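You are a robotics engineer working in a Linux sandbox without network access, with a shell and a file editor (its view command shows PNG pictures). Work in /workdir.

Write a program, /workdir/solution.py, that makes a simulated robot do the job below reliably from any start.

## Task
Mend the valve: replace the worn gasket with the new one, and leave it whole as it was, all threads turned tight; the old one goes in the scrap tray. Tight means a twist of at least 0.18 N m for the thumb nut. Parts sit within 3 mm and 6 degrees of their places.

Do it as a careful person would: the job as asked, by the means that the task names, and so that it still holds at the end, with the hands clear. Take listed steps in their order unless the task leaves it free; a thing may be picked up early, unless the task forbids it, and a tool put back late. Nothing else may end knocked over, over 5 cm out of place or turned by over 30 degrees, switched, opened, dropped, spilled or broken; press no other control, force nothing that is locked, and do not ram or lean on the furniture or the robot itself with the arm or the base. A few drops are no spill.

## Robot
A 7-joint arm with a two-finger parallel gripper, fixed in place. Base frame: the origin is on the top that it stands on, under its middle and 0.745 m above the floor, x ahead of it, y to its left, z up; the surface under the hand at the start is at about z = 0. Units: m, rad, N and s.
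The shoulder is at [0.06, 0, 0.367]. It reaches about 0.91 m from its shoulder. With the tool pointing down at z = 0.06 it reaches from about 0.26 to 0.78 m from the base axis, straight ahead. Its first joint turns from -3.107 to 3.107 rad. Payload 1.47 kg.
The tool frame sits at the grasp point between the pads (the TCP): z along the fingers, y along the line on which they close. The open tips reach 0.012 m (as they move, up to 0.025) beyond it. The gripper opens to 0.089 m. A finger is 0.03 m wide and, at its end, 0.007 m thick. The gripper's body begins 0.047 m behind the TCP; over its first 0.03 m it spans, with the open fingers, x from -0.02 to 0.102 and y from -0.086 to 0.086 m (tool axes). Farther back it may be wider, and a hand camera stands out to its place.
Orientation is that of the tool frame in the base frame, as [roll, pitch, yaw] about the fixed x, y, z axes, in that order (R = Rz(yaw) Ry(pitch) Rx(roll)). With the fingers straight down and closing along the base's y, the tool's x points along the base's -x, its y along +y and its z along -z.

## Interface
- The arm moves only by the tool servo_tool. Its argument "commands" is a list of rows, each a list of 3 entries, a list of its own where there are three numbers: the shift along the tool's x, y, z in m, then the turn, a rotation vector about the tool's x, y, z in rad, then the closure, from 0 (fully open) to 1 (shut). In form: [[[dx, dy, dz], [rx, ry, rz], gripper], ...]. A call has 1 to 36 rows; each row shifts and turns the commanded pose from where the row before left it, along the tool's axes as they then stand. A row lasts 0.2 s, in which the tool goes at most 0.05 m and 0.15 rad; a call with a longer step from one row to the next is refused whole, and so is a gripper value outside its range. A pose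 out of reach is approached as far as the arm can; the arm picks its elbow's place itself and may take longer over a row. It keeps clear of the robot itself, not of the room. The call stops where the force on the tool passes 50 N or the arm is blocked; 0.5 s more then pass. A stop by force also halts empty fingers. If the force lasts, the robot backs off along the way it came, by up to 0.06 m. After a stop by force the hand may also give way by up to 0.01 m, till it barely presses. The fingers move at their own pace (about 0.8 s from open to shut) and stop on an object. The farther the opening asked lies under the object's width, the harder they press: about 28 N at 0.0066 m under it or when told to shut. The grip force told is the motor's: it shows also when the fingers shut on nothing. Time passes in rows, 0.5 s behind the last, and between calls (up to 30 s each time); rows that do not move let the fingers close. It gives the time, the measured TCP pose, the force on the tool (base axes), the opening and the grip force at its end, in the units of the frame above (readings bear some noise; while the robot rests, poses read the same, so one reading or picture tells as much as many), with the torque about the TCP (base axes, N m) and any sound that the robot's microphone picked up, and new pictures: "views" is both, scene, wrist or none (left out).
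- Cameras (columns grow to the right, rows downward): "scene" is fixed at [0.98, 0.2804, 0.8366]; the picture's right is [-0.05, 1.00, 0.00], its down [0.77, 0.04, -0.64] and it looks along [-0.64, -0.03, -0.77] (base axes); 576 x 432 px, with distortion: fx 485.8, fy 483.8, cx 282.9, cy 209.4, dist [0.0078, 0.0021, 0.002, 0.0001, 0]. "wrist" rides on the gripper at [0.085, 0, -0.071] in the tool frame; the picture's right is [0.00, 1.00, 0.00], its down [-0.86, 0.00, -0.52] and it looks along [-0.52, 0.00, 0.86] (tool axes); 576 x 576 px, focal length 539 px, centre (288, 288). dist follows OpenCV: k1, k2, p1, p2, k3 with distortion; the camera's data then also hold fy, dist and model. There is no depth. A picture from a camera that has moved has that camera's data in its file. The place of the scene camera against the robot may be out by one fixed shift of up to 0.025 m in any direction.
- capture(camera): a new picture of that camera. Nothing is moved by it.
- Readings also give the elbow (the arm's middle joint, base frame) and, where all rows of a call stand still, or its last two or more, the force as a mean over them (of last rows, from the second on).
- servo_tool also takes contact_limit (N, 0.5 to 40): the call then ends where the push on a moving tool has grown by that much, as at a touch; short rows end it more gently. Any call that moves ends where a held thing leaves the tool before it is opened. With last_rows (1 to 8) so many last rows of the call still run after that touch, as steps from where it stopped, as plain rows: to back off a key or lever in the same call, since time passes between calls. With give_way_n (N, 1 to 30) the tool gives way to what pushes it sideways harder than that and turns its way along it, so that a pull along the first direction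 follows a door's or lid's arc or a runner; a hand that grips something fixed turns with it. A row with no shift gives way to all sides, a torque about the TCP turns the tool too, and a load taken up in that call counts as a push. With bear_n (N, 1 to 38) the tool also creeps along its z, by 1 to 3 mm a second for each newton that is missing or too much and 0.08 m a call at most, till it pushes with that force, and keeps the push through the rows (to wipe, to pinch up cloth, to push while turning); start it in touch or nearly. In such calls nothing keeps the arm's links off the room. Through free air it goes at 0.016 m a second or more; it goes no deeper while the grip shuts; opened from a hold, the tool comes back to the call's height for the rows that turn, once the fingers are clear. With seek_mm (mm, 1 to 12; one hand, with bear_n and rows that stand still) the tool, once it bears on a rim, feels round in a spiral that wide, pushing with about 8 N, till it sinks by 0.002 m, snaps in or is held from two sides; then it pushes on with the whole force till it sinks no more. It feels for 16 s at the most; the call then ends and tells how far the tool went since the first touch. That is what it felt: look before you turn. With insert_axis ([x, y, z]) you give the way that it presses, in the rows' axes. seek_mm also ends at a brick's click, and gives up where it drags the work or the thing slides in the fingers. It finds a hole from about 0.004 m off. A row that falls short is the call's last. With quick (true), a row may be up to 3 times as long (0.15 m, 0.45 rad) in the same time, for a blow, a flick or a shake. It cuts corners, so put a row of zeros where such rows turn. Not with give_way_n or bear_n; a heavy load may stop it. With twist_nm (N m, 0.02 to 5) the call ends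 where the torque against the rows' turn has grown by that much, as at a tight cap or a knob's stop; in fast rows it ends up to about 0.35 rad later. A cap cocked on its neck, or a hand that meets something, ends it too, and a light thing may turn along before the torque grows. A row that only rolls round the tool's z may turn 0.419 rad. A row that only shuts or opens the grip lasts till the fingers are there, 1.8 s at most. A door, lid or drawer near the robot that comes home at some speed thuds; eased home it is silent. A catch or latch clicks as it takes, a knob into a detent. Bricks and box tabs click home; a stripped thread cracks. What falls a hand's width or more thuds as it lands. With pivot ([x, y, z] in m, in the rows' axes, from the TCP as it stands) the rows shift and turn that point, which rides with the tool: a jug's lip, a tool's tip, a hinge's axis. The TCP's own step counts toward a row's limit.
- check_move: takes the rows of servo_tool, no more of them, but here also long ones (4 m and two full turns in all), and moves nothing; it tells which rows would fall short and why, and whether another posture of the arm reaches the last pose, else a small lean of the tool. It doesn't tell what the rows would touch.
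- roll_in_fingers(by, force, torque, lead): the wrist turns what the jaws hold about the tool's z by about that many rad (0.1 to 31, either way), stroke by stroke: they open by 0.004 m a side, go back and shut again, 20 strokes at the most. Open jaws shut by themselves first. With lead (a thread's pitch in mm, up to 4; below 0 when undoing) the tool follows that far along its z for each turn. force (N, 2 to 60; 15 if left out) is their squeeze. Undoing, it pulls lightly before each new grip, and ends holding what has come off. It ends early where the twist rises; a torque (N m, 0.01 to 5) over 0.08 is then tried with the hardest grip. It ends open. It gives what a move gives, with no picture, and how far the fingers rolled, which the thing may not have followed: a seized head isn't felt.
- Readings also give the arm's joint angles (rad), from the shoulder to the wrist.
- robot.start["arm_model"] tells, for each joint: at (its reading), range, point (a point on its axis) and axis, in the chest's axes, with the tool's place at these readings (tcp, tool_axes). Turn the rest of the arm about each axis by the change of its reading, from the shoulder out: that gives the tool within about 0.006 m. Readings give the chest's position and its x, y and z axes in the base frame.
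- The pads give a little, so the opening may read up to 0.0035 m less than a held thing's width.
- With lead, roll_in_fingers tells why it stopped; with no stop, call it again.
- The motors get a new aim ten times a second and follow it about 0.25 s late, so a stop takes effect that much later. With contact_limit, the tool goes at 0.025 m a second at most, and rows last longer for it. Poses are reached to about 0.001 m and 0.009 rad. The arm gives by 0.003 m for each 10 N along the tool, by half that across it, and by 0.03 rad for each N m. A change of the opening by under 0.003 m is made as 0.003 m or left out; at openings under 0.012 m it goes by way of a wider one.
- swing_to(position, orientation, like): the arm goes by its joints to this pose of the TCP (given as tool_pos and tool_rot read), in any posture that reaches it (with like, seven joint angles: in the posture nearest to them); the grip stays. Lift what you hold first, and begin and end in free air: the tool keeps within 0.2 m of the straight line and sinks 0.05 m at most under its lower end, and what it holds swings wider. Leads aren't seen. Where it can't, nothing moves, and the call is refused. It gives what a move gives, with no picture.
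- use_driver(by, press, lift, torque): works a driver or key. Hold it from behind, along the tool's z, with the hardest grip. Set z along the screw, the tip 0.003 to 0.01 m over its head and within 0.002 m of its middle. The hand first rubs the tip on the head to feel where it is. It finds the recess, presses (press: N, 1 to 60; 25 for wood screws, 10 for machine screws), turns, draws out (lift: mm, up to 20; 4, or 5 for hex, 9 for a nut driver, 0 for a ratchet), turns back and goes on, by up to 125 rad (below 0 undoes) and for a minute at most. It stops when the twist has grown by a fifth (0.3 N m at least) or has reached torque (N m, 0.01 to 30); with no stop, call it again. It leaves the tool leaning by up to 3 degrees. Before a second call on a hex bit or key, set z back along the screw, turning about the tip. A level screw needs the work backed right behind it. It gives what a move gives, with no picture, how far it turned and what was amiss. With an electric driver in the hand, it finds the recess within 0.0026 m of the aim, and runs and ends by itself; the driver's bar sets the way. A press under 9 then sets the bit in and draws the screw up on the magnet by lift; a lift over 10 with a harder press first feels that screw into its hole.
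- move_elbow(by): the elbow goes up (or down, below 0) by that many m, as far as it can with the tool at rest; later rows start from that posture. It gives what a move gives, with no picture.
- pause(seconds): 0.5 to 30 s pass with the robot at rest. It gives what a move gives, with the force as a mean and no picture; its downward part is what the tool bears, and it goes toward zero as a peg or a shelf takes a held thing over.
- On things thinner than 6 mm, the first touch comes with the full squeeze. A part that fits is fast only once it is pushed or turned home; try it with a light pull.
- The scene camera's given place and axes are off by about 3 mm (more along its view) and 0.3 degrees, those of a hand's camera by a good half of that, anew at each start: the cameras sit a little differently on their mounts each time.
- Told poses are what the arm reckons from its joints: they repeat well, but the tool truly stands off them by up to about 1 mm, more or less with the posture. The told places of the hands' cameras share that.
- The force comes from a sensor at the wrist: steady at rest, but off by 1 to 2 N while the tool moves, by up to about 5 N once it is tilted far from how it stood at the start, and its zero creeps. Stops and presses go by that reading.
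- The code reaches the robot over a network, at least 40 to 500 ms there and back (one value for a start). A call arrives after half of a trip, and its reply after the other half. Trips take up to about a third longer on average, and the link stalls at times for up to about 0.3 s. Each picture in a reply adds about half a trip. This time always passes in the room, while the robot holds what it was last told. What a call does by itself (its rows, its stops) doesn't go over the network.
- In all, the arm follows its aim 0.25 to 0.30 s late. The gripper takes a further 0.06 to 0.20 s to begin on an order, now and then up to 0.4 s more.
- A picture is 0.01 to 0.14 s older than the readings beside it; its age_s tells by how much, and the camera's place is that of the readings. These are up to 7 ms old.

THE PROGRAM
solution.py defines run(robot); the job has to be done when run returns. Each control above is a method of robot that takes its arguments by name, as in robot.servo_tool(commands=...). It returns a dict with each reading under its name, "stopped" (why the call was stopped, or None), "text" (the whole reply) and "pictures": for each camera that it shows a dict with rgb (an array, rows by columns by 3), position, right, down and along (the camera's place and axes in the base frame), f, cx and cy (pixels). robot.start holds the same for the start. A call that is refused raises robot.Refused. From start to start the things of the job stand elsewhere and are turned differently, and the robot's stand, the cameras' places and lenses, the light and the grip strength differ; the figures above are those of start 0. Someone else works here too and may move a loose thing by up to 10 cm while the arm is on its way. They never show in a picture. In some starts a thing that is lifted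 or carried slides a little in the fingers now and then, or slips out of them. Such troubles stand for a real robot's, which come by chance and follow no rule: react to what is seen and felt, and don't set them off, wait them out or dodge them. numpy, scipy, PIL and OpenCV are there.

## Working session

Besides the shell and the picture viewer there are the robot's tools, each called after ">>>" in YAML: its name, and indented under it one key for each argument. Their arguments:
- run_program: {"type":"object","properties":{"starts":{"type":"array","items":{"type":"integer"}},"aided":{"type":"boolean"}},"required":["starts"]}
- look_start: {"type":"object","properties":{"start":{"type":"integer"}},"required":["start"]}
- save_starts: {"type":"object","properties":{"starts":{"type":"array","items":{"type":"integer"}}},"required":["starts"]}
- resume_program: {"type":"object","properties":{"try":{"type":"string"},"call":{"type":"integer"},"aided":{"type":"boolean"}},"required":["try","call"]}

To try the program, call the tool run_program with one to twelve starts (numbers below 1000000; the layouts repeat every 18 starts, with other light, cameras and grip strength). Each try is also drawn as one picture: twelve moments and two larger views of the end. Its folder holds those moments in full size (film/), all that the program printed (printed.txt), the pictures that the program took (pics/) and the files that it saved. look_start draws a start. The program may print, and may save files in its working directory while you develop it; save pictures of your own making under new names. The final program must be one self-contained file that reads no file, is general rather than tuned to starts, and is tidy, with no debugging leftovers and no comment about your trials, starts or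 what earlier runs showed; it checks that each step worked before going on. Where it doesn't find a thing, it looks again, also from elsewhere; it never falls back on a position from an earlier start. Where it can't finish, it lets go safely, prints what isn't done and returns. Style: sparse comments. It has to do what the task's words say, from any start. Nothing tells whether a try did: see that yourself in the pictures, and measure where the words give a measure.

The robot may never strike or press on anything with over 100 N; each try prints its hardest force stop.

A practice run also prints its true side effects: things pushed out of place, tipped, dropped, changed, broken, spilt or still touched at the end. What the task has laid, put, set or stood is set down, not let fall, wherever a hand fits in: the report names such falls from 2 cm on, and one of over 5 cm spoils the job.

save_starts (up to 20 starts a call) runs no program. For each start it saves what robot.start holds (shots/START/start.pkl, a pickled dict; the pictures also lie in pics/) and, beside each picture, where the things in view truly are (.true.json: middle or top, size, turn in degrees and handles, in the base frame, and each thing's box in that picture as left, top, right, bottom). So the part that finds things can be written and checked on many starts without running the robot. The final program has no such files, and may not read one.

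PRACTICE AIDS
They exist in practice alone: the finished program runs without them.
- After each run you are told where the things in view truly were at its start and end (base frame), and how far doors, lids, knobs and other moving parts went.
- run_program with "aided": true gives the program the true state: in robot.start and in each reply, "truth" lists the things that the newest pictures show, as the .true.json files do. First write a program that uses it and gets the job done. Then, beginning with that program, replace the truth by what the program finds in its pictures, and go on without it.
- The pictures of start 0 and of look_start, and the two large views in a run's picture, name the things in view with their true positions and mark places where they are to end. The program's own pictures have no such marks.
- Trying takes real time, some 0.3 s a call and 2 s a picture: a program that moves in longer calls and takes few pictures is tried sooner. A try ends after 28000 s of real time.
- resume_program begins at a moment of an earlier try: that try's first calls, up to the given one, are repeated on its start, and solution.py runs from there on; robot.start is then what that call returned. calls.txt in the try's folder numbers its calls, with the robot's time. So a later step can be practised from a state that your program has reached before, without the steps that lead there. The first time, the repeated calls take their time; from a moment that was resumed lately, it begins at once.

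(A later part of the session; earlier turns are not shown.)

```bash
cd /workdir && ls && wc -l src/* && cat mk.sh
```

```text
__pycache__
a.txt
all.txt
b.txt
dev.py
drop.py
drops.py
e1.py
e2.py
e3.py
ed.py
ev.py
extra1.py
good1.py
jobs.pkl
kin.py
lastpics.py
lib.py
log.py
mk.sh
mont.py
off.py
park.py
pics
puts.py
runs
shots
sim.py
slides.py
solution.py
src
src_v1
start0
stress.py
t1.py
t10.py
t11.py
t12.py
t2.py
t3.py
t4.py
t5.py
t6.py
t7.py
t8.py
t9.py
viz.py
x.py
  121 src/a_base.py
   98 src/b_look.py
  219 src/c_fit.py
  268 src/d_parts.py
  161 src/e_arm.py
  139 src/f_bench.py
  569 src/g_job.py
 1575 total
#!/bin/sh
cd /workdir
if [ "$1" = final ]; then cat src/*.py > solution.py; else cat src/*.py log.py $1 > solution.py; fi
python3 -m py_compile solution.py && wc -l solution.py
```

```bash
cd /workdir && cat src/a_base.py src/b_look.py src/c_fit.py
```

```text
"""Replaces the gasket of a six-way valve."""
from collections import namedtuple
from contextlib import suppress
from dataclasses import dataclass
from functools import cached_property
from itertools import combinations, islice, product

import cv2
import numpy as np
from scipy import ndimage
from scipy.optimize import least_squares
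from scipy.spatial.transform import Rotation

PI = np.pi
UP = np.array([0.0, 0.0, 1.0])
SHOULDER = np.array([0.06, 0.0, 0.0])
SHOULDER_Z = 0.367
ARM_LENGTH = 0.695  # from the shoulder to the wrist, with a little to spare
WRIST = np.array([0.0, 0.0, -0.247])
FULL_OPEN = 0.0888
LENS = np.array([0.085, 0.0, -0.071])
LENS_AXIS = np.array([-0.517, 0.0, 0.856])
# Low points of the hand in the tool frame: finger roots, body, camera, the box on its back, and wrist.
HAND = np.array([*product((-0.02, 0.02), (-0.05, 0.05), [-0.02]), *product((-0.02, 0.04), (-0.07, 0, 0.07), [-0.047]),
                 *product([0.105], (-0.045, 0, 0.045), [-0.047]), *product([-0.085], (-0.04, 0.04), [-0.08]),
                 *product([-0.05], (-0.04, 0.04), (-0.16, -0.25)), WRIST])


class Stuck(Exception):
    """A step cannot be finished."""


class Lost(Stuck):
    """A part is not where it was thought to be."""


class Blocked(Stuck):
    """The hand cannot get there this way."""


class Cramped(Blocked):
    """The arm cannot get there in its present posture."""


def wrap(angle, period=2 * PI):
    return (angle + period / 2) % period - period / 2


def polar(radius, angle, z=0.0):
    return np.stack(np.broadcast_arrays(radius * np.cos(angle), radius * np.sin(angle), z), -1)


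def frame(pos=(0, 0, 0), turn=(0, 0, 0)):
    T = np.eye(4)
    T[:3, :3] = Rotation.from_rotvec(turn).as_matrix()
    T[:3, 3] = pos
    return T


def level(pos, yaw=0.0):
    return frame(pos, (0, 0, yaw))


def hand_at(pos, yaw, tilt=0.0):
    """Fingers down, the camera's side towards yaw; tilt swings the tips to that side."""
    return level(pos, yaw) @ frame(turn=(PI, 0, 0)) @ frame(turn=(0, tilt, 0))


def raised(T, dz):
    return frame(dz * UP) @ T


def inv(T):
    return np.linalg.inv(T)


def apply(T, points):
    return points @ T[:3, :3].T + T[:3, 3]


def turn_of(T):
    return Rotation.from_matrix(T[:3, :3]).as_rotvec()


def yaw_of(T):
    return np.arctan2(T[1, 0] - T[0, 1], T[0, 0] + T[1, 1])


def heading_of(T):
    return np.arctan2(T[0, 1], -T[1, 1])


def lean_of(T):
    return np.arccos(np.clip(T[2, 2], -1, 1))


def apart(a, b):
    return np.hypot(a[0] - b[0], a[1] - b[1])


def differ(a, b):
    """How far apart two poses are, and by what angle."""
    return np.linalg.norm(a[:3, 3] - b[:3, 3]), np.linalg.norm(turn_of(inv(a) @ b))


def turns(count):
    return [level((0, 0, 0), 2 * PI * k / count) for k in range(count)]


def tip_reach(opening):
    return np.interp(opening, [0.026, 0.036, 0.045, 0.06, FULL_OPEN], [0.025, 0.0245, 0.0235, 0.021, 0.0125])


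def fingertips(opening):
    return np.array(list(product((-0.015, 0.015), (-opening / 2 - 0.01, opening / 2 + 0.01),
                                 [tip_reach(opening - 0.012)])))


def headroom(hand, opening):
    """How far the hand may sink before it comes too near the bench."""
    return min(apply(hand, fingertips(opening))[:, 2].min() - 0.0015, apply(hand, HAND)[:, 2].min() - 0.008)


# Boxes round a finger: half width, inner and outer face from the pad, end from the tip.
FINGER = [(0.0155, -0.0002, 0.0085, 0.0), (0.011, 0.005, 0.015, -0.017), (0.014, 0.005, 0.032, -0.042)]


def ramp(value, low, high):
    return np.clip((value - low) / (high - low), 0, 1)


def blobs(mask, least):
    count, _, stats, middles = cv2.connectedComponentsWithStats(mask.astype(np.uint8))
    return [middles[k] for k in np.argsort(-stats[:, 4]) if k and stats[k, 4] >= least]


def sample(image, uv):
    uv = uv.astype(np.float32)
    return cv2.remap(image, uv[..., 0], uv[..., 1], cv2.INTER_LINEAR, borderMode=cv2.BORDER_REPLICATE)


class Picture:
    def __init__(self, data, hand=None, opening=None):
        self.rgb = np.asarray(data['rgb'], np.uint8)
        self.eye = np.eye(4)
        self.eye[:3] = np.array([data['right'], data['down'], data['along'], data['position']]).T
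        self.focal = np.array([data['f'], data.get('fy', data['f'])])
        self.centre = np.array([data['cx'], data['cy']])
        self.size = np.array(self.rgb.shape[1::-1])
        self.hand, self.opening = hand, opening
        self.balance = np.ones(3, np.float32)
        self.colours = {}
        if np.any(data.get('dist', 0)):
            K = np.array([[self.focal[0], 0, self.centre[0]], [0, self.focal[1], self.centre[1]], [0, 0, 1]])
            self.rgb = cv2.undistort(self.rgb, K, np.array(data['dist'], float))
        self.smooth = cv2.GaussianBlur(self.rgb.astype(np.float32), (0, 0), 0.8)

    def project(self, points):
        q = (points - self.eye[:3, 3]) @ self.eye[:3, :3]
        return q[..., :2] / np.maximum(q[..., 2:], 1e-3) * self.focal + self.centre - 0.5

    def rays(self, uv):
        flat = (np.asarray(uv) + 0.5 - self.centre) / self.focal
        return flat @ self.eye[:3, :2].T + self.eye[:3, 2]

    def unproject(self, uv, z):
        ray = self.rays(uv)
        return self.eye[:3, 3] + ray * (z - self.eye[2, 3]) / np.minimum(ray[..., 2:], -1e-3)

    def pixel(self, image, uv, default=0):
        ij = np.rint(uv).astype(int)
        inside = np.all((ij >= 0) & (ij < self.size), -1)
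        ij[~inside] = 0
        return np.where(inside, image[ij[..., 1], ij[..., 0]], default)

    def read(self, image, points, default=0):
        return self.pixel(image, self.project(points), default)

    @cached_property
    def clear(self):
        """The pixels that are off the border and not covered by the fingers."""
        mask = np.zeros(self.rgb.shape[:2], np.uint8)
        mask[4:-4, 4:-4] = 1
        if self.hand is not None:
            tip = tip_reach(self.opening)
            for side in (-1, 1):
                for half, near, far, end in FINGER:
                    corners = list(product((-half, half), side * (self.opening / 2 + np.array([near, far])),
                                           (tip + end, tip - 0.065)))
                    uv = self.project(apply(self.hand, np.array(corners)))
                    cv2.fillConvexPoly(mask, cv2.convexHull(np.rint(uv).astype(np.int32)), 0)
        return mask > 0

    def colour(self, name):
        if name not in self.colours:
            self.colours[name] = colour_map(name, cv2.split(self.smooth * self.balance)).astype(np.float32)
        return self.colours[name]


def excess(a, b, rgb):
    return (a - b) / (np.maximum.reduce(rgb) + 12)


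def colour_map(name, rgb):
    """Rises by about 1 from other things to a thing of that colour."""
    r, g, b = rgb
    if name == 'yellow':
        return 2 * ramp(excess(np.minimum(2 * g - r, r), b, rgb), 0.04, 0.38)
    if name == 'blue':
        return 2 * ramp(excess(b, np.maximum(r, g), rgb), 0.03, 0.39)
    if name == 'dark':
        return -np.log(r + g + b + 30) / 0.5
    if name == 'black':  # shadows on the bench keep its warm hue
        dark = colour_map('dark', rgb)
        return (dark - np.median(dark)) * (1 - ramp(excess(r, b, rgb), 0.13, 0.28))
    if name in ('white', 'grey'):
        return np.log(b + 10) / 0.35
    warm, sunny = ramp(excess(r, g, rgb), 0.22, 0.36), ramp(excess(g, b, rgb), 0.11, 0.19)
    return warm * (sunny if name == 'orange' else 1 - sunny)


PLAN_CELL = 0.003


class Solid:
    """A tube (size: its radius) or a box (size: its half sides), upright in its frame."""

    def __init__(self, colour, low, high, size, hole=0.0, at=np.eye(4)):
        self.colour, self.low, self.high, self.size, self.hole, self.at = colour, low, high, size, hole, at
        self.round = np.isscalar(size)

    def moved(self, T):
        return Solid(self.colour, self.low, self.high, self.size, self.hole, T @ self.at)

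    @cached_property
    def rims(self):
        if self.round:
            return [circle(r, z) for r in (self.size, self.hole) if r for z in (self.low, self.high)]
        x, y = self.size
        corners = np.array(list(product((-x, x), (-y, y), (self.low, self.high))))
        return [segment(a, b) for a, b in combinations(corners, 2) if np.sum(a != b) == 1]

    def edges(self, eye):
        """Points on the lines that may show as edges from there, and the lines' directions."""
        lines = list(self.rims)
        x, y, _ = apply(inv(self.at), eye)
        if self.round and np.hypot(x, y) > self.size:
            for angle in np.arctan2(y, x) + np.array([-1, 1]) * np.arccos(self.size / np.hypot(x, y)):
                lines.append(segment(polar(self.size, angle, self.low), polar(self.size, angle, self.high)))
        points, along = (np.concatenate(a) for a in zip(*lines))
        return apply(self.at, points), along @ self.at[:3, :3].T

    def depth(self, eye, rays):
        start, rays = apply(inv(self.at), eye), rays @ self.at[:3, :3] + 1e-12
        spans = [np.sort((np.array([self.low, self.high]) - start[2]) / rays[:, 2:], 1).T]
        if self.round:
            spans.append(chord(start, rays, self.size))
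        else:
            spans += [np.sort((np.array([-h, h]) - start[k]) / rays[:, k:k + 1], 1).T for k, h in enumerate(self.size)]
        enter, leave = np.max([s[0] for s in spans], 0), np.min([s[1] for s in spans], 0)
        if self.hole:
            a, b = chord(start, rays, self.hole)
            enter = np.where((a < enter) & (enter < b), b, enter)
        return np.where((enter < leave) & (enter > 0), enter, np.inf)


def circle(radius, z):
    angles = np.linspace(0, 2 * PI, int(2 * PI * radius / 0.002), endpoint=False)
    return polar(radius, angles, z), polar(1.0, angles + PI / 2)


def segment(a, b):
    length = np.linalg.norm(b - a)
    share = (np.arange(int(length / 0.002) + 1) + 0.5) / (int(length / 0.002) + 1)
    return a + share[:, None] * (b - a), np.tile((b - a) / length, (len(share), 1))


def chord(start, rays, radius):
    square = np.sum(rays[:, :2] ** 2, 1)
    middle = -rays[:, :2] @ start[:2] / square
    half = np.sqrt(np.maximum(middle ** 2 - (start[:2] @ start[:2] - radius ** 2) / square, 0))
    return middle - half, middle + half


def outline(picture, solids, T):
    """The visible colour borders: points in the model's frame, outward image normals and colours."""
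    eye = apply(inv(T), picture.eye[:3, 3])
    edges = [s.edges(eye) for s in solids if s.colour]
    points, along = (np.concatenate(a) for a in zip(*edges))
    own = np.repeat([s.colour for s in solids if s.colour], [len(e[0]) for e in edges])
    uv = picture.project(apply(T, points))
    normal = (picture.project(apply(T, points + 1e-4 * along)) - uv)[:, ::-1] * [1, -1]
    normal /= np.linalg.norm(normal, axis=1, keepdims=True) + 1e-12
    distance = (apply(T, points) - picture.eye[:3, 3]) @ picture.eye[:3, 2]
    names = np.array([s.colour for s in solids] + [''])
    inside = []
    for side in (-0.3, 0.3):
        rays = picture.rays(uv + side * normal) @ T[:3, :3]
        depths = np.array([s.depth(eye, rays) for s in solids] + [distance + 1])
        inside.append((names[depths.argmin(0)] == own, depths.min(0) - distance))
    (same_a, gap_a), (same_b, gap_b) = inside
    keep = (same_a != same_b) & (np.abs(np.where(same_a, gap_a, gap_b)) < 0.004) & (np.minimum(gap_a, gap_b) > -0.004)
    keep &= picture.pixel(picture.clear, uv, False)
    return points[keep], (normal * np.where(same_a, 1, -1)[:, None])[keep], own[keep]


def colour_along(picture, colours, uv):
    """Each colour's map at that colour's rows of uv."""
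    values = np.zeros(uv.shape[:-1], np.float32)
    for name in set(colours):
        values[colours == name] = sample(picture.colour(name), uv[colours == name])
    return values


def match_edges(picture, solids, T, reach):
    """For each point of the outline, the nearby edge in the picture and how sure it is."""
    points, normal, colours = outline(picture, solids, T)
    if not len(points):
        return points, normal, normal, np.zeros(0)
    steps = np.arange(-reach - 2, reach + 2.1, 0.5)
    uv = picture.project(apply(T, points))
    lines = uv[:, None] + steps[:, None] * normal[:, None]
    shade, rgb = colour_along(picture, colours, lines), sample(picture.smooth, lines)
    sure = np.clip(shade[:, :-8] - shade[:, 8:], 0, 1)
    slope = np.linalg.norm(rgb[:, 2:] - rgb[:, :-2], axis=-1)
    best = np.argmax(np.sqrt(slope[:, 3:-3]) * sure * np.exp(-0.5 * (steps[4:-4] / reach) ** 2), 1)
    rows = np.arange(len(points))
    a, b, c = (slope[rows, best + k] for k in (2, 3, 4))
    offset = steps[best + 4] + np.clip(0.25 * (a - c) / np.minimum(a - 2 * b + c, -1e-3), -0.5, 0.5)
    return points, normal, uv + offset[:, None] * normal, sure[rows, best]


Fit = namedtuple('Fit', 'quality pose')


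def shifted(guess, about, change):
    return about @ frame(change[:3], change[3:]) @ inv(about) @ guess


def fit(pictures, shape, guess, spread, about, x):
    """Draws the outline onto the pictures' edges, from x spreads away from the guess."""
    def misses(x):
        T = shifted(guess, about, x * spread)
        return np.concatenate([np.sum((picture.project(apply(T, points)) - found) * normal, 1)
                               for picture, (points, normal, found, _) in zip(pictures, edges)])

    for reach in (7, 7, 5, 4, 3, 2, 2):
        pose = shifted(guess, about, x * spread)
        edges = [match_edges(picture, shape(pose), pose, reach) for picture in pictures]
        sure = np.concatenate([e[3] for e in edges])
        if sure.sum() < 8:
            return Fit(0.0, guess)
        miss = misses(x)
        J = np.stack([(misses(x + 0.01 * step) - miss) / 0.01 for step in np.eye(6)], 1)
        change = np.zeros(6)
        for tolerance in np.geomspace(reach, max(reach / 4, 0.9), 4):
            weight = sure / (1 + ((miss + J @ change) / tolerance) ** 2) ** 2 * 60 * len(pictures) / len(sure)
            change = -np.linalg.solve(J.T * weight @ J + np.eye(6), J.T * weight @ miss + x)
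        x = x + change
    quality = np.sum(sure * (np.abs(misses(x)) < 1.5)) / max(len(sure), 25 * len(pictures))
    return Fit(quality, shifted(guess, about, x * spread))


def rate(picture, solids, guess, about, changes, blur):
    """How well the colours agree with the outline for each small change of the guess."""
    points, normal, colours = outline(picture, solids, guess)
    if len(points) < 15:
        return np.zeros(len(changes))
    some = np.linspace(0, len(points) - 1, min(len(points), 100)).astype(int)
    turned = Rotation.from_rotvec(changes[:, 3:]).as_matrix()
    moved = np.moveaxis(turned @ apply(inv(about) @ guess, points[some]).T, 2, 0) + changes[:, :3]
    uv = picture.project(apply(about, moved))
    width = max(blur * picture.focal[0] / np.linalg.norm(guess[:3, 3] - picture.eye[:3, 3]), 1.5)
    inner, outer = (colour_along(picture, colours[some], uv + s * normal[some, None]) for s in (-width, width))
    return np.clip(inner - outer, -0.3, 1).mean(0)


def shortlist(pictures, shape, guesses, spread, about, keep, blur=0.0015, tries=500):
    """The guesses that rate best, each with the axes it is moved about and its best move, in spreads."""
    random, rated = np.random.default_rng(0), []
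    for guess in guesses:
        axes, x = about(guess), random.normal(size=(tries, 6)) * (spread > 0)
        x[0] = 0
        score = sum(rate(picture, shape(guess), guess, axes, x * spread, blur) for picture in pictures)
        rated.append((score.max(), guess, axes, x[score.argmax()]))
    return [entry[1:] for entry in sorted(rated, key=lambda entry: -entry[0])[:keep]]


def best_of(fits):
    return max(fits, key=lambda found: found.quality, default=Fit(0.0, None))


def locate(pictures, shape, guesses, spread, about=lambda T: level(T[:3, 3])):
    """The best fit near any of the guesses, which may be off by spread along and round the axes about them."""
    spread = np.array(spread, float)
    starts = shortlist(pictures, shape, guesses * max(4 // len(guesses), 1), spread, about, 4)
    return best_of(fit(pictures, shape, guess, spread, axes, x) for guess, axes, x in starts)


def explore(pictures, shape, guesses, slack, about):
    """Narrows many coarse guesses down to a few fits."""
    first = guesses[0]
    for keep, share, blur in ((40, 1.0, 0.0035), (16, 0.5, 0.0025), (8, 0.3, 0.0015)):
        spread = share * np.repeat([slack, 0.16], 3)
        starts = shortlist(pictures, shape, guesses, spread, about, keep, blur, 250)
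        guesses = [shifted(guess, axes, x * spread) for guess, axes, x in starts]
    spread = np.repeat([slack / 2, 0.15], 3)
    return [fit(pictures, shape, guess, spread, about(guess), np.zeros(6)) for guess in [first, *guesses]]


def plan_view(picture, z):
    """A grid on the plane at z, its pixels in the picture, and which of them show."""
    steps = np.arange(-0.5, 0.5, PLAN_CELL)
    x, y = np.meshgrid(steps, steps, indexing='ij')
    grid = picture.unproject(picture.centre, z) + np.stack([x, y, 0 * x], -1)
    uv = picture.project(grid)
    return grid, uv, picture.pixel(picture.clear, uv, False).astype(np.float32)


def stencil(radius):
    half = int(radius / PLAN_CELL) + 4
    return PLAN_CELL * np.mgrid[-half:half + 1, -half:half + 1]


def likely_places(picture, colour, z, inner, outer):
    """Where on the plane at z the picture shows a ring or disc of that colour, the plainest first."""
    grid, uv, seen = plan_view(picture, z)
    shade = sample(picture.colour(colour), uv) * seen
    r = np.hypot(*stencil(outer))
    ring = (inner <= r) & (r <= outer)
    means = []
    for kernel in (ring, ~ring & (inner - 0.009 < r) & (r < outer + 0.009)):
        kernel = (kernel / kernel.sum()).astype(np.float32)
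        share = cv2.filter2D(seen, -1, kernel)
        means.append(np.where(share > 0.55, cv2.filter2D(shade, -1, kernel) / np.maximum(share, 0.1), np.nan))
    response = np.nan_to_num(means[0] - means[1])
    peaks = (response > 0.15) & (response == ndimage.maximum_filter(response, 9))
    return grid[peaks][np.argsort(-response[peaks])[:30]]
```

```bash
cd /workdir && cat src/d_parts.py src/e_arm.py
```

```text
STUD_ANGLES = np.radians([90, 210, 330])
STUD_CIRCLE = 0.076
SPOKE_ANGLES = np.radians(90 + 72 * np.arange(5))


def placed(solids, T):
    return [s.moved(T) for s in solids]


def spread_round(angles, solids):
    return [s for a in angles for s in placed(solids, level((0, 0, 0), a))]


def gasket_shape(colour):
    spoke = Solid(colour, 0, 0.009, (0.017, 0.0035), at=frame((0.028, 0, 0)))
    return [Solid(colour, 0, 0.009, 0.05, 0.043), Solid(colour, 0, 0.009, 0.013, 0.0048),
            *spread_round(SPOKE_ANGLES, [spoke])]


NUT = [Solid('yellow', 0, 0.007, 0.008), Solid('yellow', 0.007, 0.019, 0.013)]
HANDLE = [Solid('blue', 0.0005, 0.035, 0.015), Solid('blue', 0.0206, 0.0345, (0.0398, 0.0091)),
          Solid('blue', 0.0236, 0.033, (0.0415, 0.0091)), Solid('blue', 0.0236, 0.033, (0.0398, 0.0105))]
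LID = [Solid('dark', 0, 0.0078, 0.0602), Solid('dark', 0.0078, 0.04, 0.023),
       *spread_round(STUD_ANGLES, [Solid('dark', 0, 0.0065, 0.012, at=frame((STUD_CIRCLE, 0, 0))),
                                   Solid('dark', 0, 0.0065, (0.006, 0.0103), at=frame((0.064, 0, 0)))]),
       *spread_round(np.radians(range(30, 360, 60)),
                     [Solid('white', 0, 0.0002, (0.0092, 0.0016), at=frame((0.044, 0, 0.014), (0, 0.375, 0)))])]
ROTOR = [Solid('grey', 0.0005, 0.0085, 0.05), Solid('white', 0.0115, 0.0117, 0.0477),
         Solid('', 0.012, 0.039, 0.0185), Solid('', 0.039, 0.085, 0.0095)]
BORE = [Solid('dark', z, z + 0.0001, 0.0033) for z in (-0.0001, 0.019)]
SPINDLE = [Solid('grey', 0.0005, 0.0115, 0.05), Solid('grey', 0.0115, 0.085, 0.009)]
BODY = [Solid('', 0, 0.08, 0.06, 0.0525)]
GASKET_Z, ROTOR_Z, LID_Z, NUT_Z, HANDLE_Z = 0.054, 0.063, 0.08, 0.086, 0.128
VALVE = [*placed(LID, frame(LID_Z * UP)), *placed(HANDLE, frame(HANDLE_Z * UP)),
         *spread_round(STUD_ANGLES, placed(NUT, frame((STUD_CIRCLE, 0, NUT_Z))))]


def spot_valve(picture):
    """A rough pose of the whole valve from its handle and nuts."""
    blue = ramp(picture.colour('blue'), 1.1, 1.7)
    yellow = cv2.GaussianBlur(ramp(picture.colour('yellow'), 0.45, 1.15), (0, 0), 2)
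    steps = np.arange(-0.018, 0.0181, 0.003)
    dx, dy, yaw = (a.ravel() for a in np.meshgrid(steps, steps, np.radians(np.arange(0, 360, 4))))
    best = Fit(0.0, None)
    for uv in blobs(blue > 0.5, 60)[:8]:
        middle = picture.unproject(uv, 0.154) * [1, 1, 0] + np.stack([dx, dy, 0 * dx], -1)
        nuts = picture.read(yellow, middle[:, None] + polar(STUD_CIRCLE, yaw[:, None] + STUD_ANGLES, 0.1))
        bar = picture.read(blue, middle[:, None] + polar(np.linspace(-0.036, 0.036, 7), yaw[:, None], 0.158))
        lid = picture.read(np.maximum(yellow, blue), middle[:, None] + polar(0.05, yaw[:, None] + STUD_ANGLES, 0.09))
        score = nuts.mean(1) * bar.mean(1) * (1 - 0.3 * lid.mean(1))
        if score.max() > best.quality:
            turn = wrap(yaw - yaw[score.argmax()])
            near = (score > 0.9 * score.max()) & (abs(turn) < 0.3)
            best = Fit(score.max(), level(middle[near].mean(0), yaw[score.argmax()] + turn[near].mean()))
    return best


def spot_tray(picture):
    """The orange tray; the quality is the share of it that shows."""
    grid, uv, seen = plan_view(picture, 0.018)
    orange, red = (sample(picture.colour(name), uv) for name in ('orange', 'red'))
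    votes = seen * (2 * orange + red - 1)
    x, y = stencil(0.1)
    best = Fit(0.0, None)
    for yaw in np.radians(np.arange(0, 90, 6)):
        along, across = x * np.cos(yaw) + y * np.sin(yaw), y * np.cos(yaw) - x * np.sin(yaw)
        square = (np.maximum(abs(along), abs(across)) < 0.073).astype(np.float32)
        score = cv2.filter2D(votes, -1, square / square.sum(), borderType=cv2.BORDER_CONSTANT)
        if score.max() > best.quality:
            best = Fit(score.max(), level(grid.reshape(-1, 3)[score.argmax()] * [1, 1, 0], yaw))
    return best


def calibrate(sightings, mount):
    """The valve's pose and the camera's on the hand, from (picture, pose seen, its accuracy) at several headings."""
    marks = np.vstack([polar(0.06, STUD_ANGLES, 0.095), [(0, 0, 0.16)]])
    first = sightings[-1][1] * 1
    first[2, 3] = 0

    def unknowns(x):
        return first @ level(x[:3], x[3]), mount @ frame(x[4:7], x[7:])

    def misses(x):
        valve, lens = unknowns(x)
        seen = [(apply(p.hand @ lens @ inv(p.eye) @ T, marks) - apply(valve, marks)).ravel() / (2 * accuracy)
                for p, T, accuracy in sightings]
        return np.concatenate([*seen, x[2:3] / 0.0003, x[4:7] / 0.002, x[7:] / 0.003])

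    return unknowns(least_squares(misses, np.zeros(10), x_scale=0.001).x)


def rib_turn(picture, T):
    """By how much the rotor's six ribs stand turned from where T has them."""
    angles = np.radians(np.arange(0, 360, 0.5))
    points = apply(T, polar(np.linspace(0.026, 0.044, 12)[:, None], angles, 0.013))
    uv = picture.project(points)
    grey = sample(picture.smooth, uv).sum(-1)
    busy = np.abs(np.roll(grey, 1, 1) - np.roll(grey, -1, 1))
    hidden = np.min([s.moved(T).depth(picture.eye[:3, 3], picture.rays(uv).reshape(-1, 3)) for s in ROTOR[2:]], 0)
    seen = picture.pixel(picture.clear, uv, False) & np.isinf(hidden).reshape(grey.shape)
    seen = ndimage.minimum_filter1d(seen, 9, mode='wrap')
    folded = [a.reshape(-1, 120).sum(0) for a in (np.sqrt(busy) * seen, seen)]
    profile = ndimage.gaussian_filter1d(folded[0] / np.maximum(folded[1], 1), 6, mode='wrap')
    return wrap(angles[profile.argmax()], PI / 3)


# Poses of the hand or of the pads on a part; slide is how far the fingers come in from beyond its top.
Hold = namedtuple('Hold', 'frames width opening slide', defaults=[0.0])
TIPPED = 0.72


@dataclass(eq=False)
class Part:
    """A loose thing: its shape, how it is gripped, and where it is believed to be."""
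    name: str
    solids: list
    ring: tuple  # height, inner and outer radius of what shows from above
    fold: int  # how many turns of its outline look alike, 0 if all do
    lead: float  # how far above its seat it first meets the valve
    hold: Hold
    pinch_holds: tuple = ()  # for turning it over; a gasket has no upside
    tipped: list = None  # its shape once it has fallen over
    marks: tuple = ()  # details that help to tell its sides apart
    pose: np.ndarray = None
    home: np.ndarray = None
    held: np.ndarray = None  # its pose in the hand
    habit: np.ndarray = None  # the grip by which it was taken off

    def __post_init__(self):
        self.hull = np.vstack([apply(s.at, points[::3]) for s in self.solids for points, _ in s.rims])
        self.radius, self.height = apart(self.hull.T, (0, 0)).max(), self.hull[:, 2].max()
        self.heart = self.ring[0] * UP

    @property
    def middle(self):
        return apply(self.pose, self.heart)

    @property
    def upright(self):
        return not self.pinch_holds or lean_of(self.pose) < TIPPED

    @property
    def at_home(self):
        return self.home is not None and differ(self.pose, self.home)[0] < 0.008 and self.upright

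    def shape(self, T):
        return self.tipped if self.tipped and lean_of(T) > TIPPED else self.solids

    def scenery(self, valve):
        """Its shape at any pose, with the valve that may hide some of it."""
        return lambda T: [*self.shape(T), *self.marks, *placed(BODY, inv(T) @ valve)]

    def bottom(self, T):
        return apply(T, self.hull)[:, 2].min()

    def bulk(self):
        """(middle, radius, top) of its upper and its lower half."""
        points = apply(self.pose, self.hull).astype(np.float32)
        upper = points[:, 2] > (points[:, 2].min() + points[:, 2].max()) / 2
        return [(*cv2.minEnclosingCircle(half[:, :2].copy()), half[:, 2].max())
                for half in (points[upper], points[~upper])]

    def turned_like(self, T, other):
        """Of the poses that look the same as T, the one turned most like the other."""
        turn = yaw_of(inv(T) @ other)
        return T @ level((0, 0, 0), turn - wrap(turn, 2 * PI / self.fold) if self.fold else turn)

    def yaws(self, step):
        return np.arange(0, 2 * PI / self.fold, step) if self.fold else [0.0]

    @cached_property
    def attitudes(self):
        """Ways of lying, spread evenly, with the heart at the origin."""
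        tilts = np.arccos(np.linspace(1, -1, 160)[:160 if self.pinch_holds else 40])
        return [frame(turn=polar(tilt, 2.4 * k)) @ level(-self.heart, yaw + k)
                for k, tilt in enumerate(tilts) for yaw in self.yaws(0.45)]

    def make_out(self, pictures, guesses, valve):
        """The best fit in any attitude."""
        def possible(T):
            points = apply(T, self.hull)
            return np.all(points[:, 2] > GASKET_Z * (apart(points.T, valve[:3, 3]) < 0.05) - 0.009)

        slack = 0.004 + 0.1 * min(self.radius, 0.05)
        fits = explore(pictures, self.scenery(valve), guesses, slack, lambda T: level(apply(T, self.heart)))
        return best_of(found for found in fits if len(pictures) == 1 or possible(found.pose))

    def standing(self, picture, choose):
        """Fits where the picture may show it standing on the bench."""
        slack = max(0.004, self.height / 6)
        for x, y, _ in choose(likely_places(picture, self.solids[0].colour, *self.ring)):
            guesses = [level((x, y, 0), yaw) for yaw in self.yaws(0.2)]
            yield locate([picture], lambda T: self.solids, guesses, (slack, slack, 0.001, 0, 0, 0.1))

    def lying(self, picture, choose, valve):
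        """Fits where the picture may show it lying anyhow, on the bench or on the valve."""
        for place in choose(likely_places(picture, self.solids[0].colour, 0.02, 0, self.radius)):
            uv = picture.project(place)
            floors = [0] + [z for z in (0.055, 0.095) if apart(picture.unproject(uv, z), valve[:3, 3]) < 0.1]
            guesses = [frame(picture.unproject(uv, z - self.bottom(T))) @ T for z in floors for T in self.attitudes]
            yield self.make_out([picture], guesses, valve)

    def settled(self, pictures, found, valve):
        """The pose found, or a level one if that explains the pictures as well."""
        if lean_of(found.pose) > 0.3:
            return found.pose
        guess = level(apply(found.pose, self.heart) - self.heart, yaw_of(found.pose))
        flat = locate(pictures, self.scenery(valve), [guess], (0.002, 0.002, 0.002, 0, 0, 0.05))
        if flat.quality < found.quality - 0.06 and lean_of(found.pose) > max(0.003 / self.radius, 0.05):
            return found.pose
        return raised(flat.pose, -flat.pose[2, 3] * (flat.pose[2, 3] < 0.003))

    def fouls(self, grip, hold):
        """Whether the hand's body or the open fingers would run into it."""
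        across, aside, along = apply(inv(grip), self.hull).T
        body = (along < -0.042) & (across > -0.026) | (along < -0.074)
        lane = (hold.width / 2 + 0.002 < abs(aside)) & (abs(aside) < hold.opening / 2 + 0.01)
        return np.any(body | lane & (abs(across) < 0.0165) & (along < tip_reach(hold.width) + 0.0015))

    def pinches(self, hold):
        """The grips by which it may be turned over as it lies, each with how slight a hold it gives."""
        spin = 0.0 if self.fold else np.arctan2(self.pose[2, 1], self.pose[2, 0])
        for pads, angle, flip in product(hold.frames, np.arange(36) * PI / 18, turns(2)):
            between = level((0, 0, 0), spin) @ pads @ frame(turn=(0, angle, 0)) @ flip
            _, roll, down = (self.pose @ between)[2, :3]
            if down < -0.6 and abs(roll) < 0.4:
                for x, depth in product((-0.009, 0, 0.009), (0, 0.004, 0.008)):
                    grip = between @ frame((x, 0, depth - tip_reach(hold.width)))
                    if not self.fouls(grip, hold):
                        yield grip, 30 * abs(x) + 60 * (0.008 - depth) + 2 * abs(roll)

    def layings(self, held, opening):
        """Poses of the hand that set it down at the origin, each with how far it is then from standing."""
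        topples = np.arctan2(self.solids[0].size, self.heart[2])
        for tilt in np.arange(-0.6, 1.5, 0.06):
            hand = hand_at((0, 0, 0), 0.0, tilt)
            bottom, lean = self.bottom(hand @ held), lean_of(hand @ held)
            low = min(bottom, headroom(hand, opening))
            x, y, _ = apply(hand @ held, self.heart)
            yield frame((-x, -y, -low)) @ hand, 2 * lean + 2 * ramp(lean / topples, 0.7, 1.1) + 100 * (bottom - low)


def from_above(z, count=24):
    return [T @ hand_at(z * UP, 0.0) for T in turns(count)]


def make_parts():
    """The handle, the nuts, the lid, the rotor, the worn gasket and the new one."""
    corner = hand_at(polar(0.032, SPOKE_ANGLES[0], 0.0022), SPOKE_ANGLES[0] + PI, 0.44)
    by_a_spoke = Hold([T @ corner @ frame((0.015, 0, -0.025)) for T in turns(5)], 0.007, 0.016)
    by_the_ends = Hold([level(0.028 * UP, PI / 2)], 0.083, FULL_OPEN)
    by_the_hub = Hold([level(0.008 * UP, PI / 2)], 0.03, 0.044)
    by_the_bar = Hold([T @ frame((0.032, 0, 0.0275), (PI / 2, 0, 0)) for T in turns(2)], 0.014, 0.028)
    by_a_wing = Hold([T @ frame((0.032, 0, 0.0275)) for T in turns(2)], 0.021, 0.034)
    by_the_head = Hold([frame(0.013 * UP) @ T for T in turns(24)[:12]], 0.025, 0.038)
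    by_a_lug = Hold([T @ level((0, STUD_CIRCLE, 0.003), PI / 2) for T in turns(3)], 0.024, 0.04)
    by_the_stem = Hold([frame(0.077 * UP)], 0.018, 0.025, 0.032)
    return (Part('handle', HANDLE, (0.028, 0, 0.014), 2, 0.021, Hold(from_above(0.033, 2), 0.03, 0.048),
                 (by_the_ends, by_the_hub, by_the_bar, by_a_wing)),
            [Part('thumb nut', NUT, (0.013, 0, 0.013), 0, 0.006, Hold(from_above(0.034), 0.025, 0.038), (by_the_head,),
                  marks=BORE) for _ in STUD_ANGLES],
            Part('lid', LID, (0.01, 0, 0.06), 3, 0.05, Hold(from_above(0.05), 0.046, 0.062), (by_a_lug,)),
            Part('rotor', ROTOR, (0.01, 0.02, 0.05), 0, 0.018, Hold(from_above(0.087), 0.018, 0.036), (by_the_stem,),
                 SPINDLE),
            *(Part(name, gasket_shape(colour), (0.006, 0.043, 0.05), 5, 0.027, by_a_spoke)
              for name, colour in (('worn gasket', 'red'), ('new gasket', 'black'))))


def azimuth(T):
    return np.arctan2(T[1, 3], T[0, 3] - SHOULDER[0])


def coordinates(T):
    """Bearing, distance, height, heading off the bearing, and lean."""
    lean = turn_of(inv(hand_at(T[:3, 3], heading_of(T))) @ T)
    return np.array([azimuth(T), apart(T[:3, 3], SHOULDER), T[2, 3], wrap(heading_of(T) - azimuth(T)), *lean])


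def from_coordinates(c):
    return hand_at(SHOULDER + polar(c[1], c[0], c[2]), c[0] + c[3]) @ frame(turn=c[4:])


def way(start, goal, step):
    """Poses that ease from start to goal, round the robot and never through the wrist's end stop."""
    a, b = coordinates(start), coordinates(goal)
    b[0] = a[0] + wrap(b[0] - a[0])
    d = b - a
    length = np.linalg.norm([d[0] * max(a[1], b[1]), d[1], d[2]])
    count = int(1.35 * max(length / step, (abs(d[0] + d[3]) + np.linalg.norm(d[4:])) / 0.14)) + 1
    t = np.linspace(0, 1, count + 1)[1:]
    return [from_coordinates(a + d * share) for share in 0.4 * t + 0.3 * (1 - np.cos(PI * t))]


def line(start, goal, step):
    distance, angle = differ(start, goal)
    shares = np.linspace(0, 1, int(max(distance / step, angle / 0.1)) + 2)[1:]
    return [frame(s * (goal - start)[:3, 3]) @ start @ frame(turn=s * turn_of(inv(start) @ goal)) for s in shares]


def row(start, goal, opening):
    step = inv(start) @ goal
    return [step[:3, 3].tolist(), turn_of(step).tolist(), float(np.clip(1 - opening / FULL_OPEN, 0, 1))]


class Arm:
    """Moves the hand and keeps track of the commanded pose, from which all rows count."""

    def __init__(self, robot):
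        self.robot = robot
        self.now = robot.start
        self.aim, self.readings = self.pose, 1
        self.opening = self.width
        self.holding = False
        self.replies = ''
        self.mount = inv(self.pose) @ Picture(robot.start['pictures']['wrist']).eye
        self.balance = np.ones(3, np.float32)

    @property
    def pose(self):
        T = frame(self.now['tool_pos'])
        T[:3, :3] = Rotation.from_euler('xyz', self.now['tool_rot']).as_matrix()
        return T

    @property
    def width(self):
        return self.now['gripper_width']

    @property
    def push(self):
        return self.now['force'][2]

    @property
    def twist(self):
        return self.now['wrist_torque'][2]

    @property
    def twisted(self):
        joints = self.now['joint angles']
        return abs(wrap(joints[2])) > 1.2 or abs(wrap(joints[4])) > 2.0

    def follow(self, poses, **guards):
        """Passes through the poses; tells whether nothing stopped it."""
        for first in range(0, len(poses), 36):
            some = [self.aim, *poses[first:first + 36]]
            rows = [row(a, b, self.opening) for a, b in zip(some, some[1:])]
            try:
                self.now = self.robot.servo_tool(commands=rows, **guards)
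            except self.robot.Refused as reason:
                raise Blocked('a move was refused') from reason
            self.replies += self.now['text']
            self.aim, short = some[-1], 'out of reach' in self.now['text']
            if short or self.now['stopped'] or 'bear_n' in guards:
                self.aim, self.readings = self.pose, 0
            if self.holding and (self.width < 0.003 or 'left the tool' in self.now['text']):
                self.holding = False
                raise Lost('a part slipped out of the fingers')
            if short:
                raise Cramped('a pose is out of reach')
            if self.now['stopped']:
                return False
        return True

    def trim(self):
        """In free air the readings scatter round the commanded pose."""
        self.readings = min(self.readings + 1, 4)
        error = inv(self.aim) @ self.pose
        self.aim = self.aim @ frame(error[:3, 3] / self.readings, turn_of(error) / self.readings)

    def move(self, goal, step=0.03, **guards):
        if not self.follow(way(self.aim, goal, step) + [goal], **guards):
            raise Blocked('the arm was stopped on its way')
        self.trim()

    def approach(self, goal):
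        self.move(goal, 0.01, contact_limit=15)

    def glide(self, goal, limit, step=0.0015, axis=UP):
        """Goes to the goal along the axis, but ends at a touch; tells whether it got there."""
        def abreast(T):
            return frame(axis * (axis @ (T - goal)[:3, 3])) @ goal

        start = abreast(self.aim)
        if max(differ(self.aim, start) / np.array([0.003, 0.03])) > 1:
            self.approach(start)
        readings = self.readings
        if self.follow([start, *line(start, goal, step)], contact_limit=limit):
            return True
        self.aim, self.readings = abreast(self.pose), min(readings, 2)
        return False

    def roll(self, angle, pitch=0.0, step=0.41, start=None, **guards):
        """Opens or shuts as set, then turns clockwise about the fingers' axis, sinking as on a thread."""
        start = self.aim if start is None else start
        angles = np.linspace(0, angle, int(abs(angle) / step) + 2)[1:]
        turning = [start @ level(pitch * a / (2 * PI) * UP, a) for a in angles]
        return self.follow([self.aim, *line(self.aim, start, 0.01), *turning], **guards)

    def roll_room(self):
        """How far the hand can roll anticlockwise and clockwise."""
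        off, joint = coordinates(self.aim)[3], self.now['joint angles'][6]
        return min(2.3 - off, 2.6 + joint), min(2.3 + off, 2.6 - joint)

    def set_fingers(self, opening):
        self.opening, self.holding = opening, False
        self.follow([self.aim])

    def untwist(self, bearing):
        """Takes up the plain elbow-up posture, high in free air at that bearing."""
        lean = coordinates(self.aim)[4:]
        station = from_coordinates([bearing, 0.45 + 0.2 * lean[1], 0.37, 0, *lean])
        with suppress(Cramped):
            self.move(raised(self.aim, max(station[2, 3] - self.aim[2, 3], 0)))
        with suppress(Cramped):
            self.move(station)
        like = [float(bearing), 0, 0, 1.9, 0, 1.2, 0]
        angles = Rotation.from_matrix(station[:3, :3]).as_euler('xyz')
        with suppress(self.robot.Refused):
            self.now = self.robot.swing_to(position=station[:3, 3].tolist(), orientation=angles.tolist(), like=like)
        self.aim, self.readings = self.pose, 1

    def picture(self, camera='wrist'):
        data = self.robot.capture(camera=camera)['pictures'][camera]
        if camera != 'wrist':
            return Picture(data)
        picture = Picture(data, self.pose, self.width)
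        picture.eye, picture.balance = picture.hand @ self.mount, self.balance
        return picture
```

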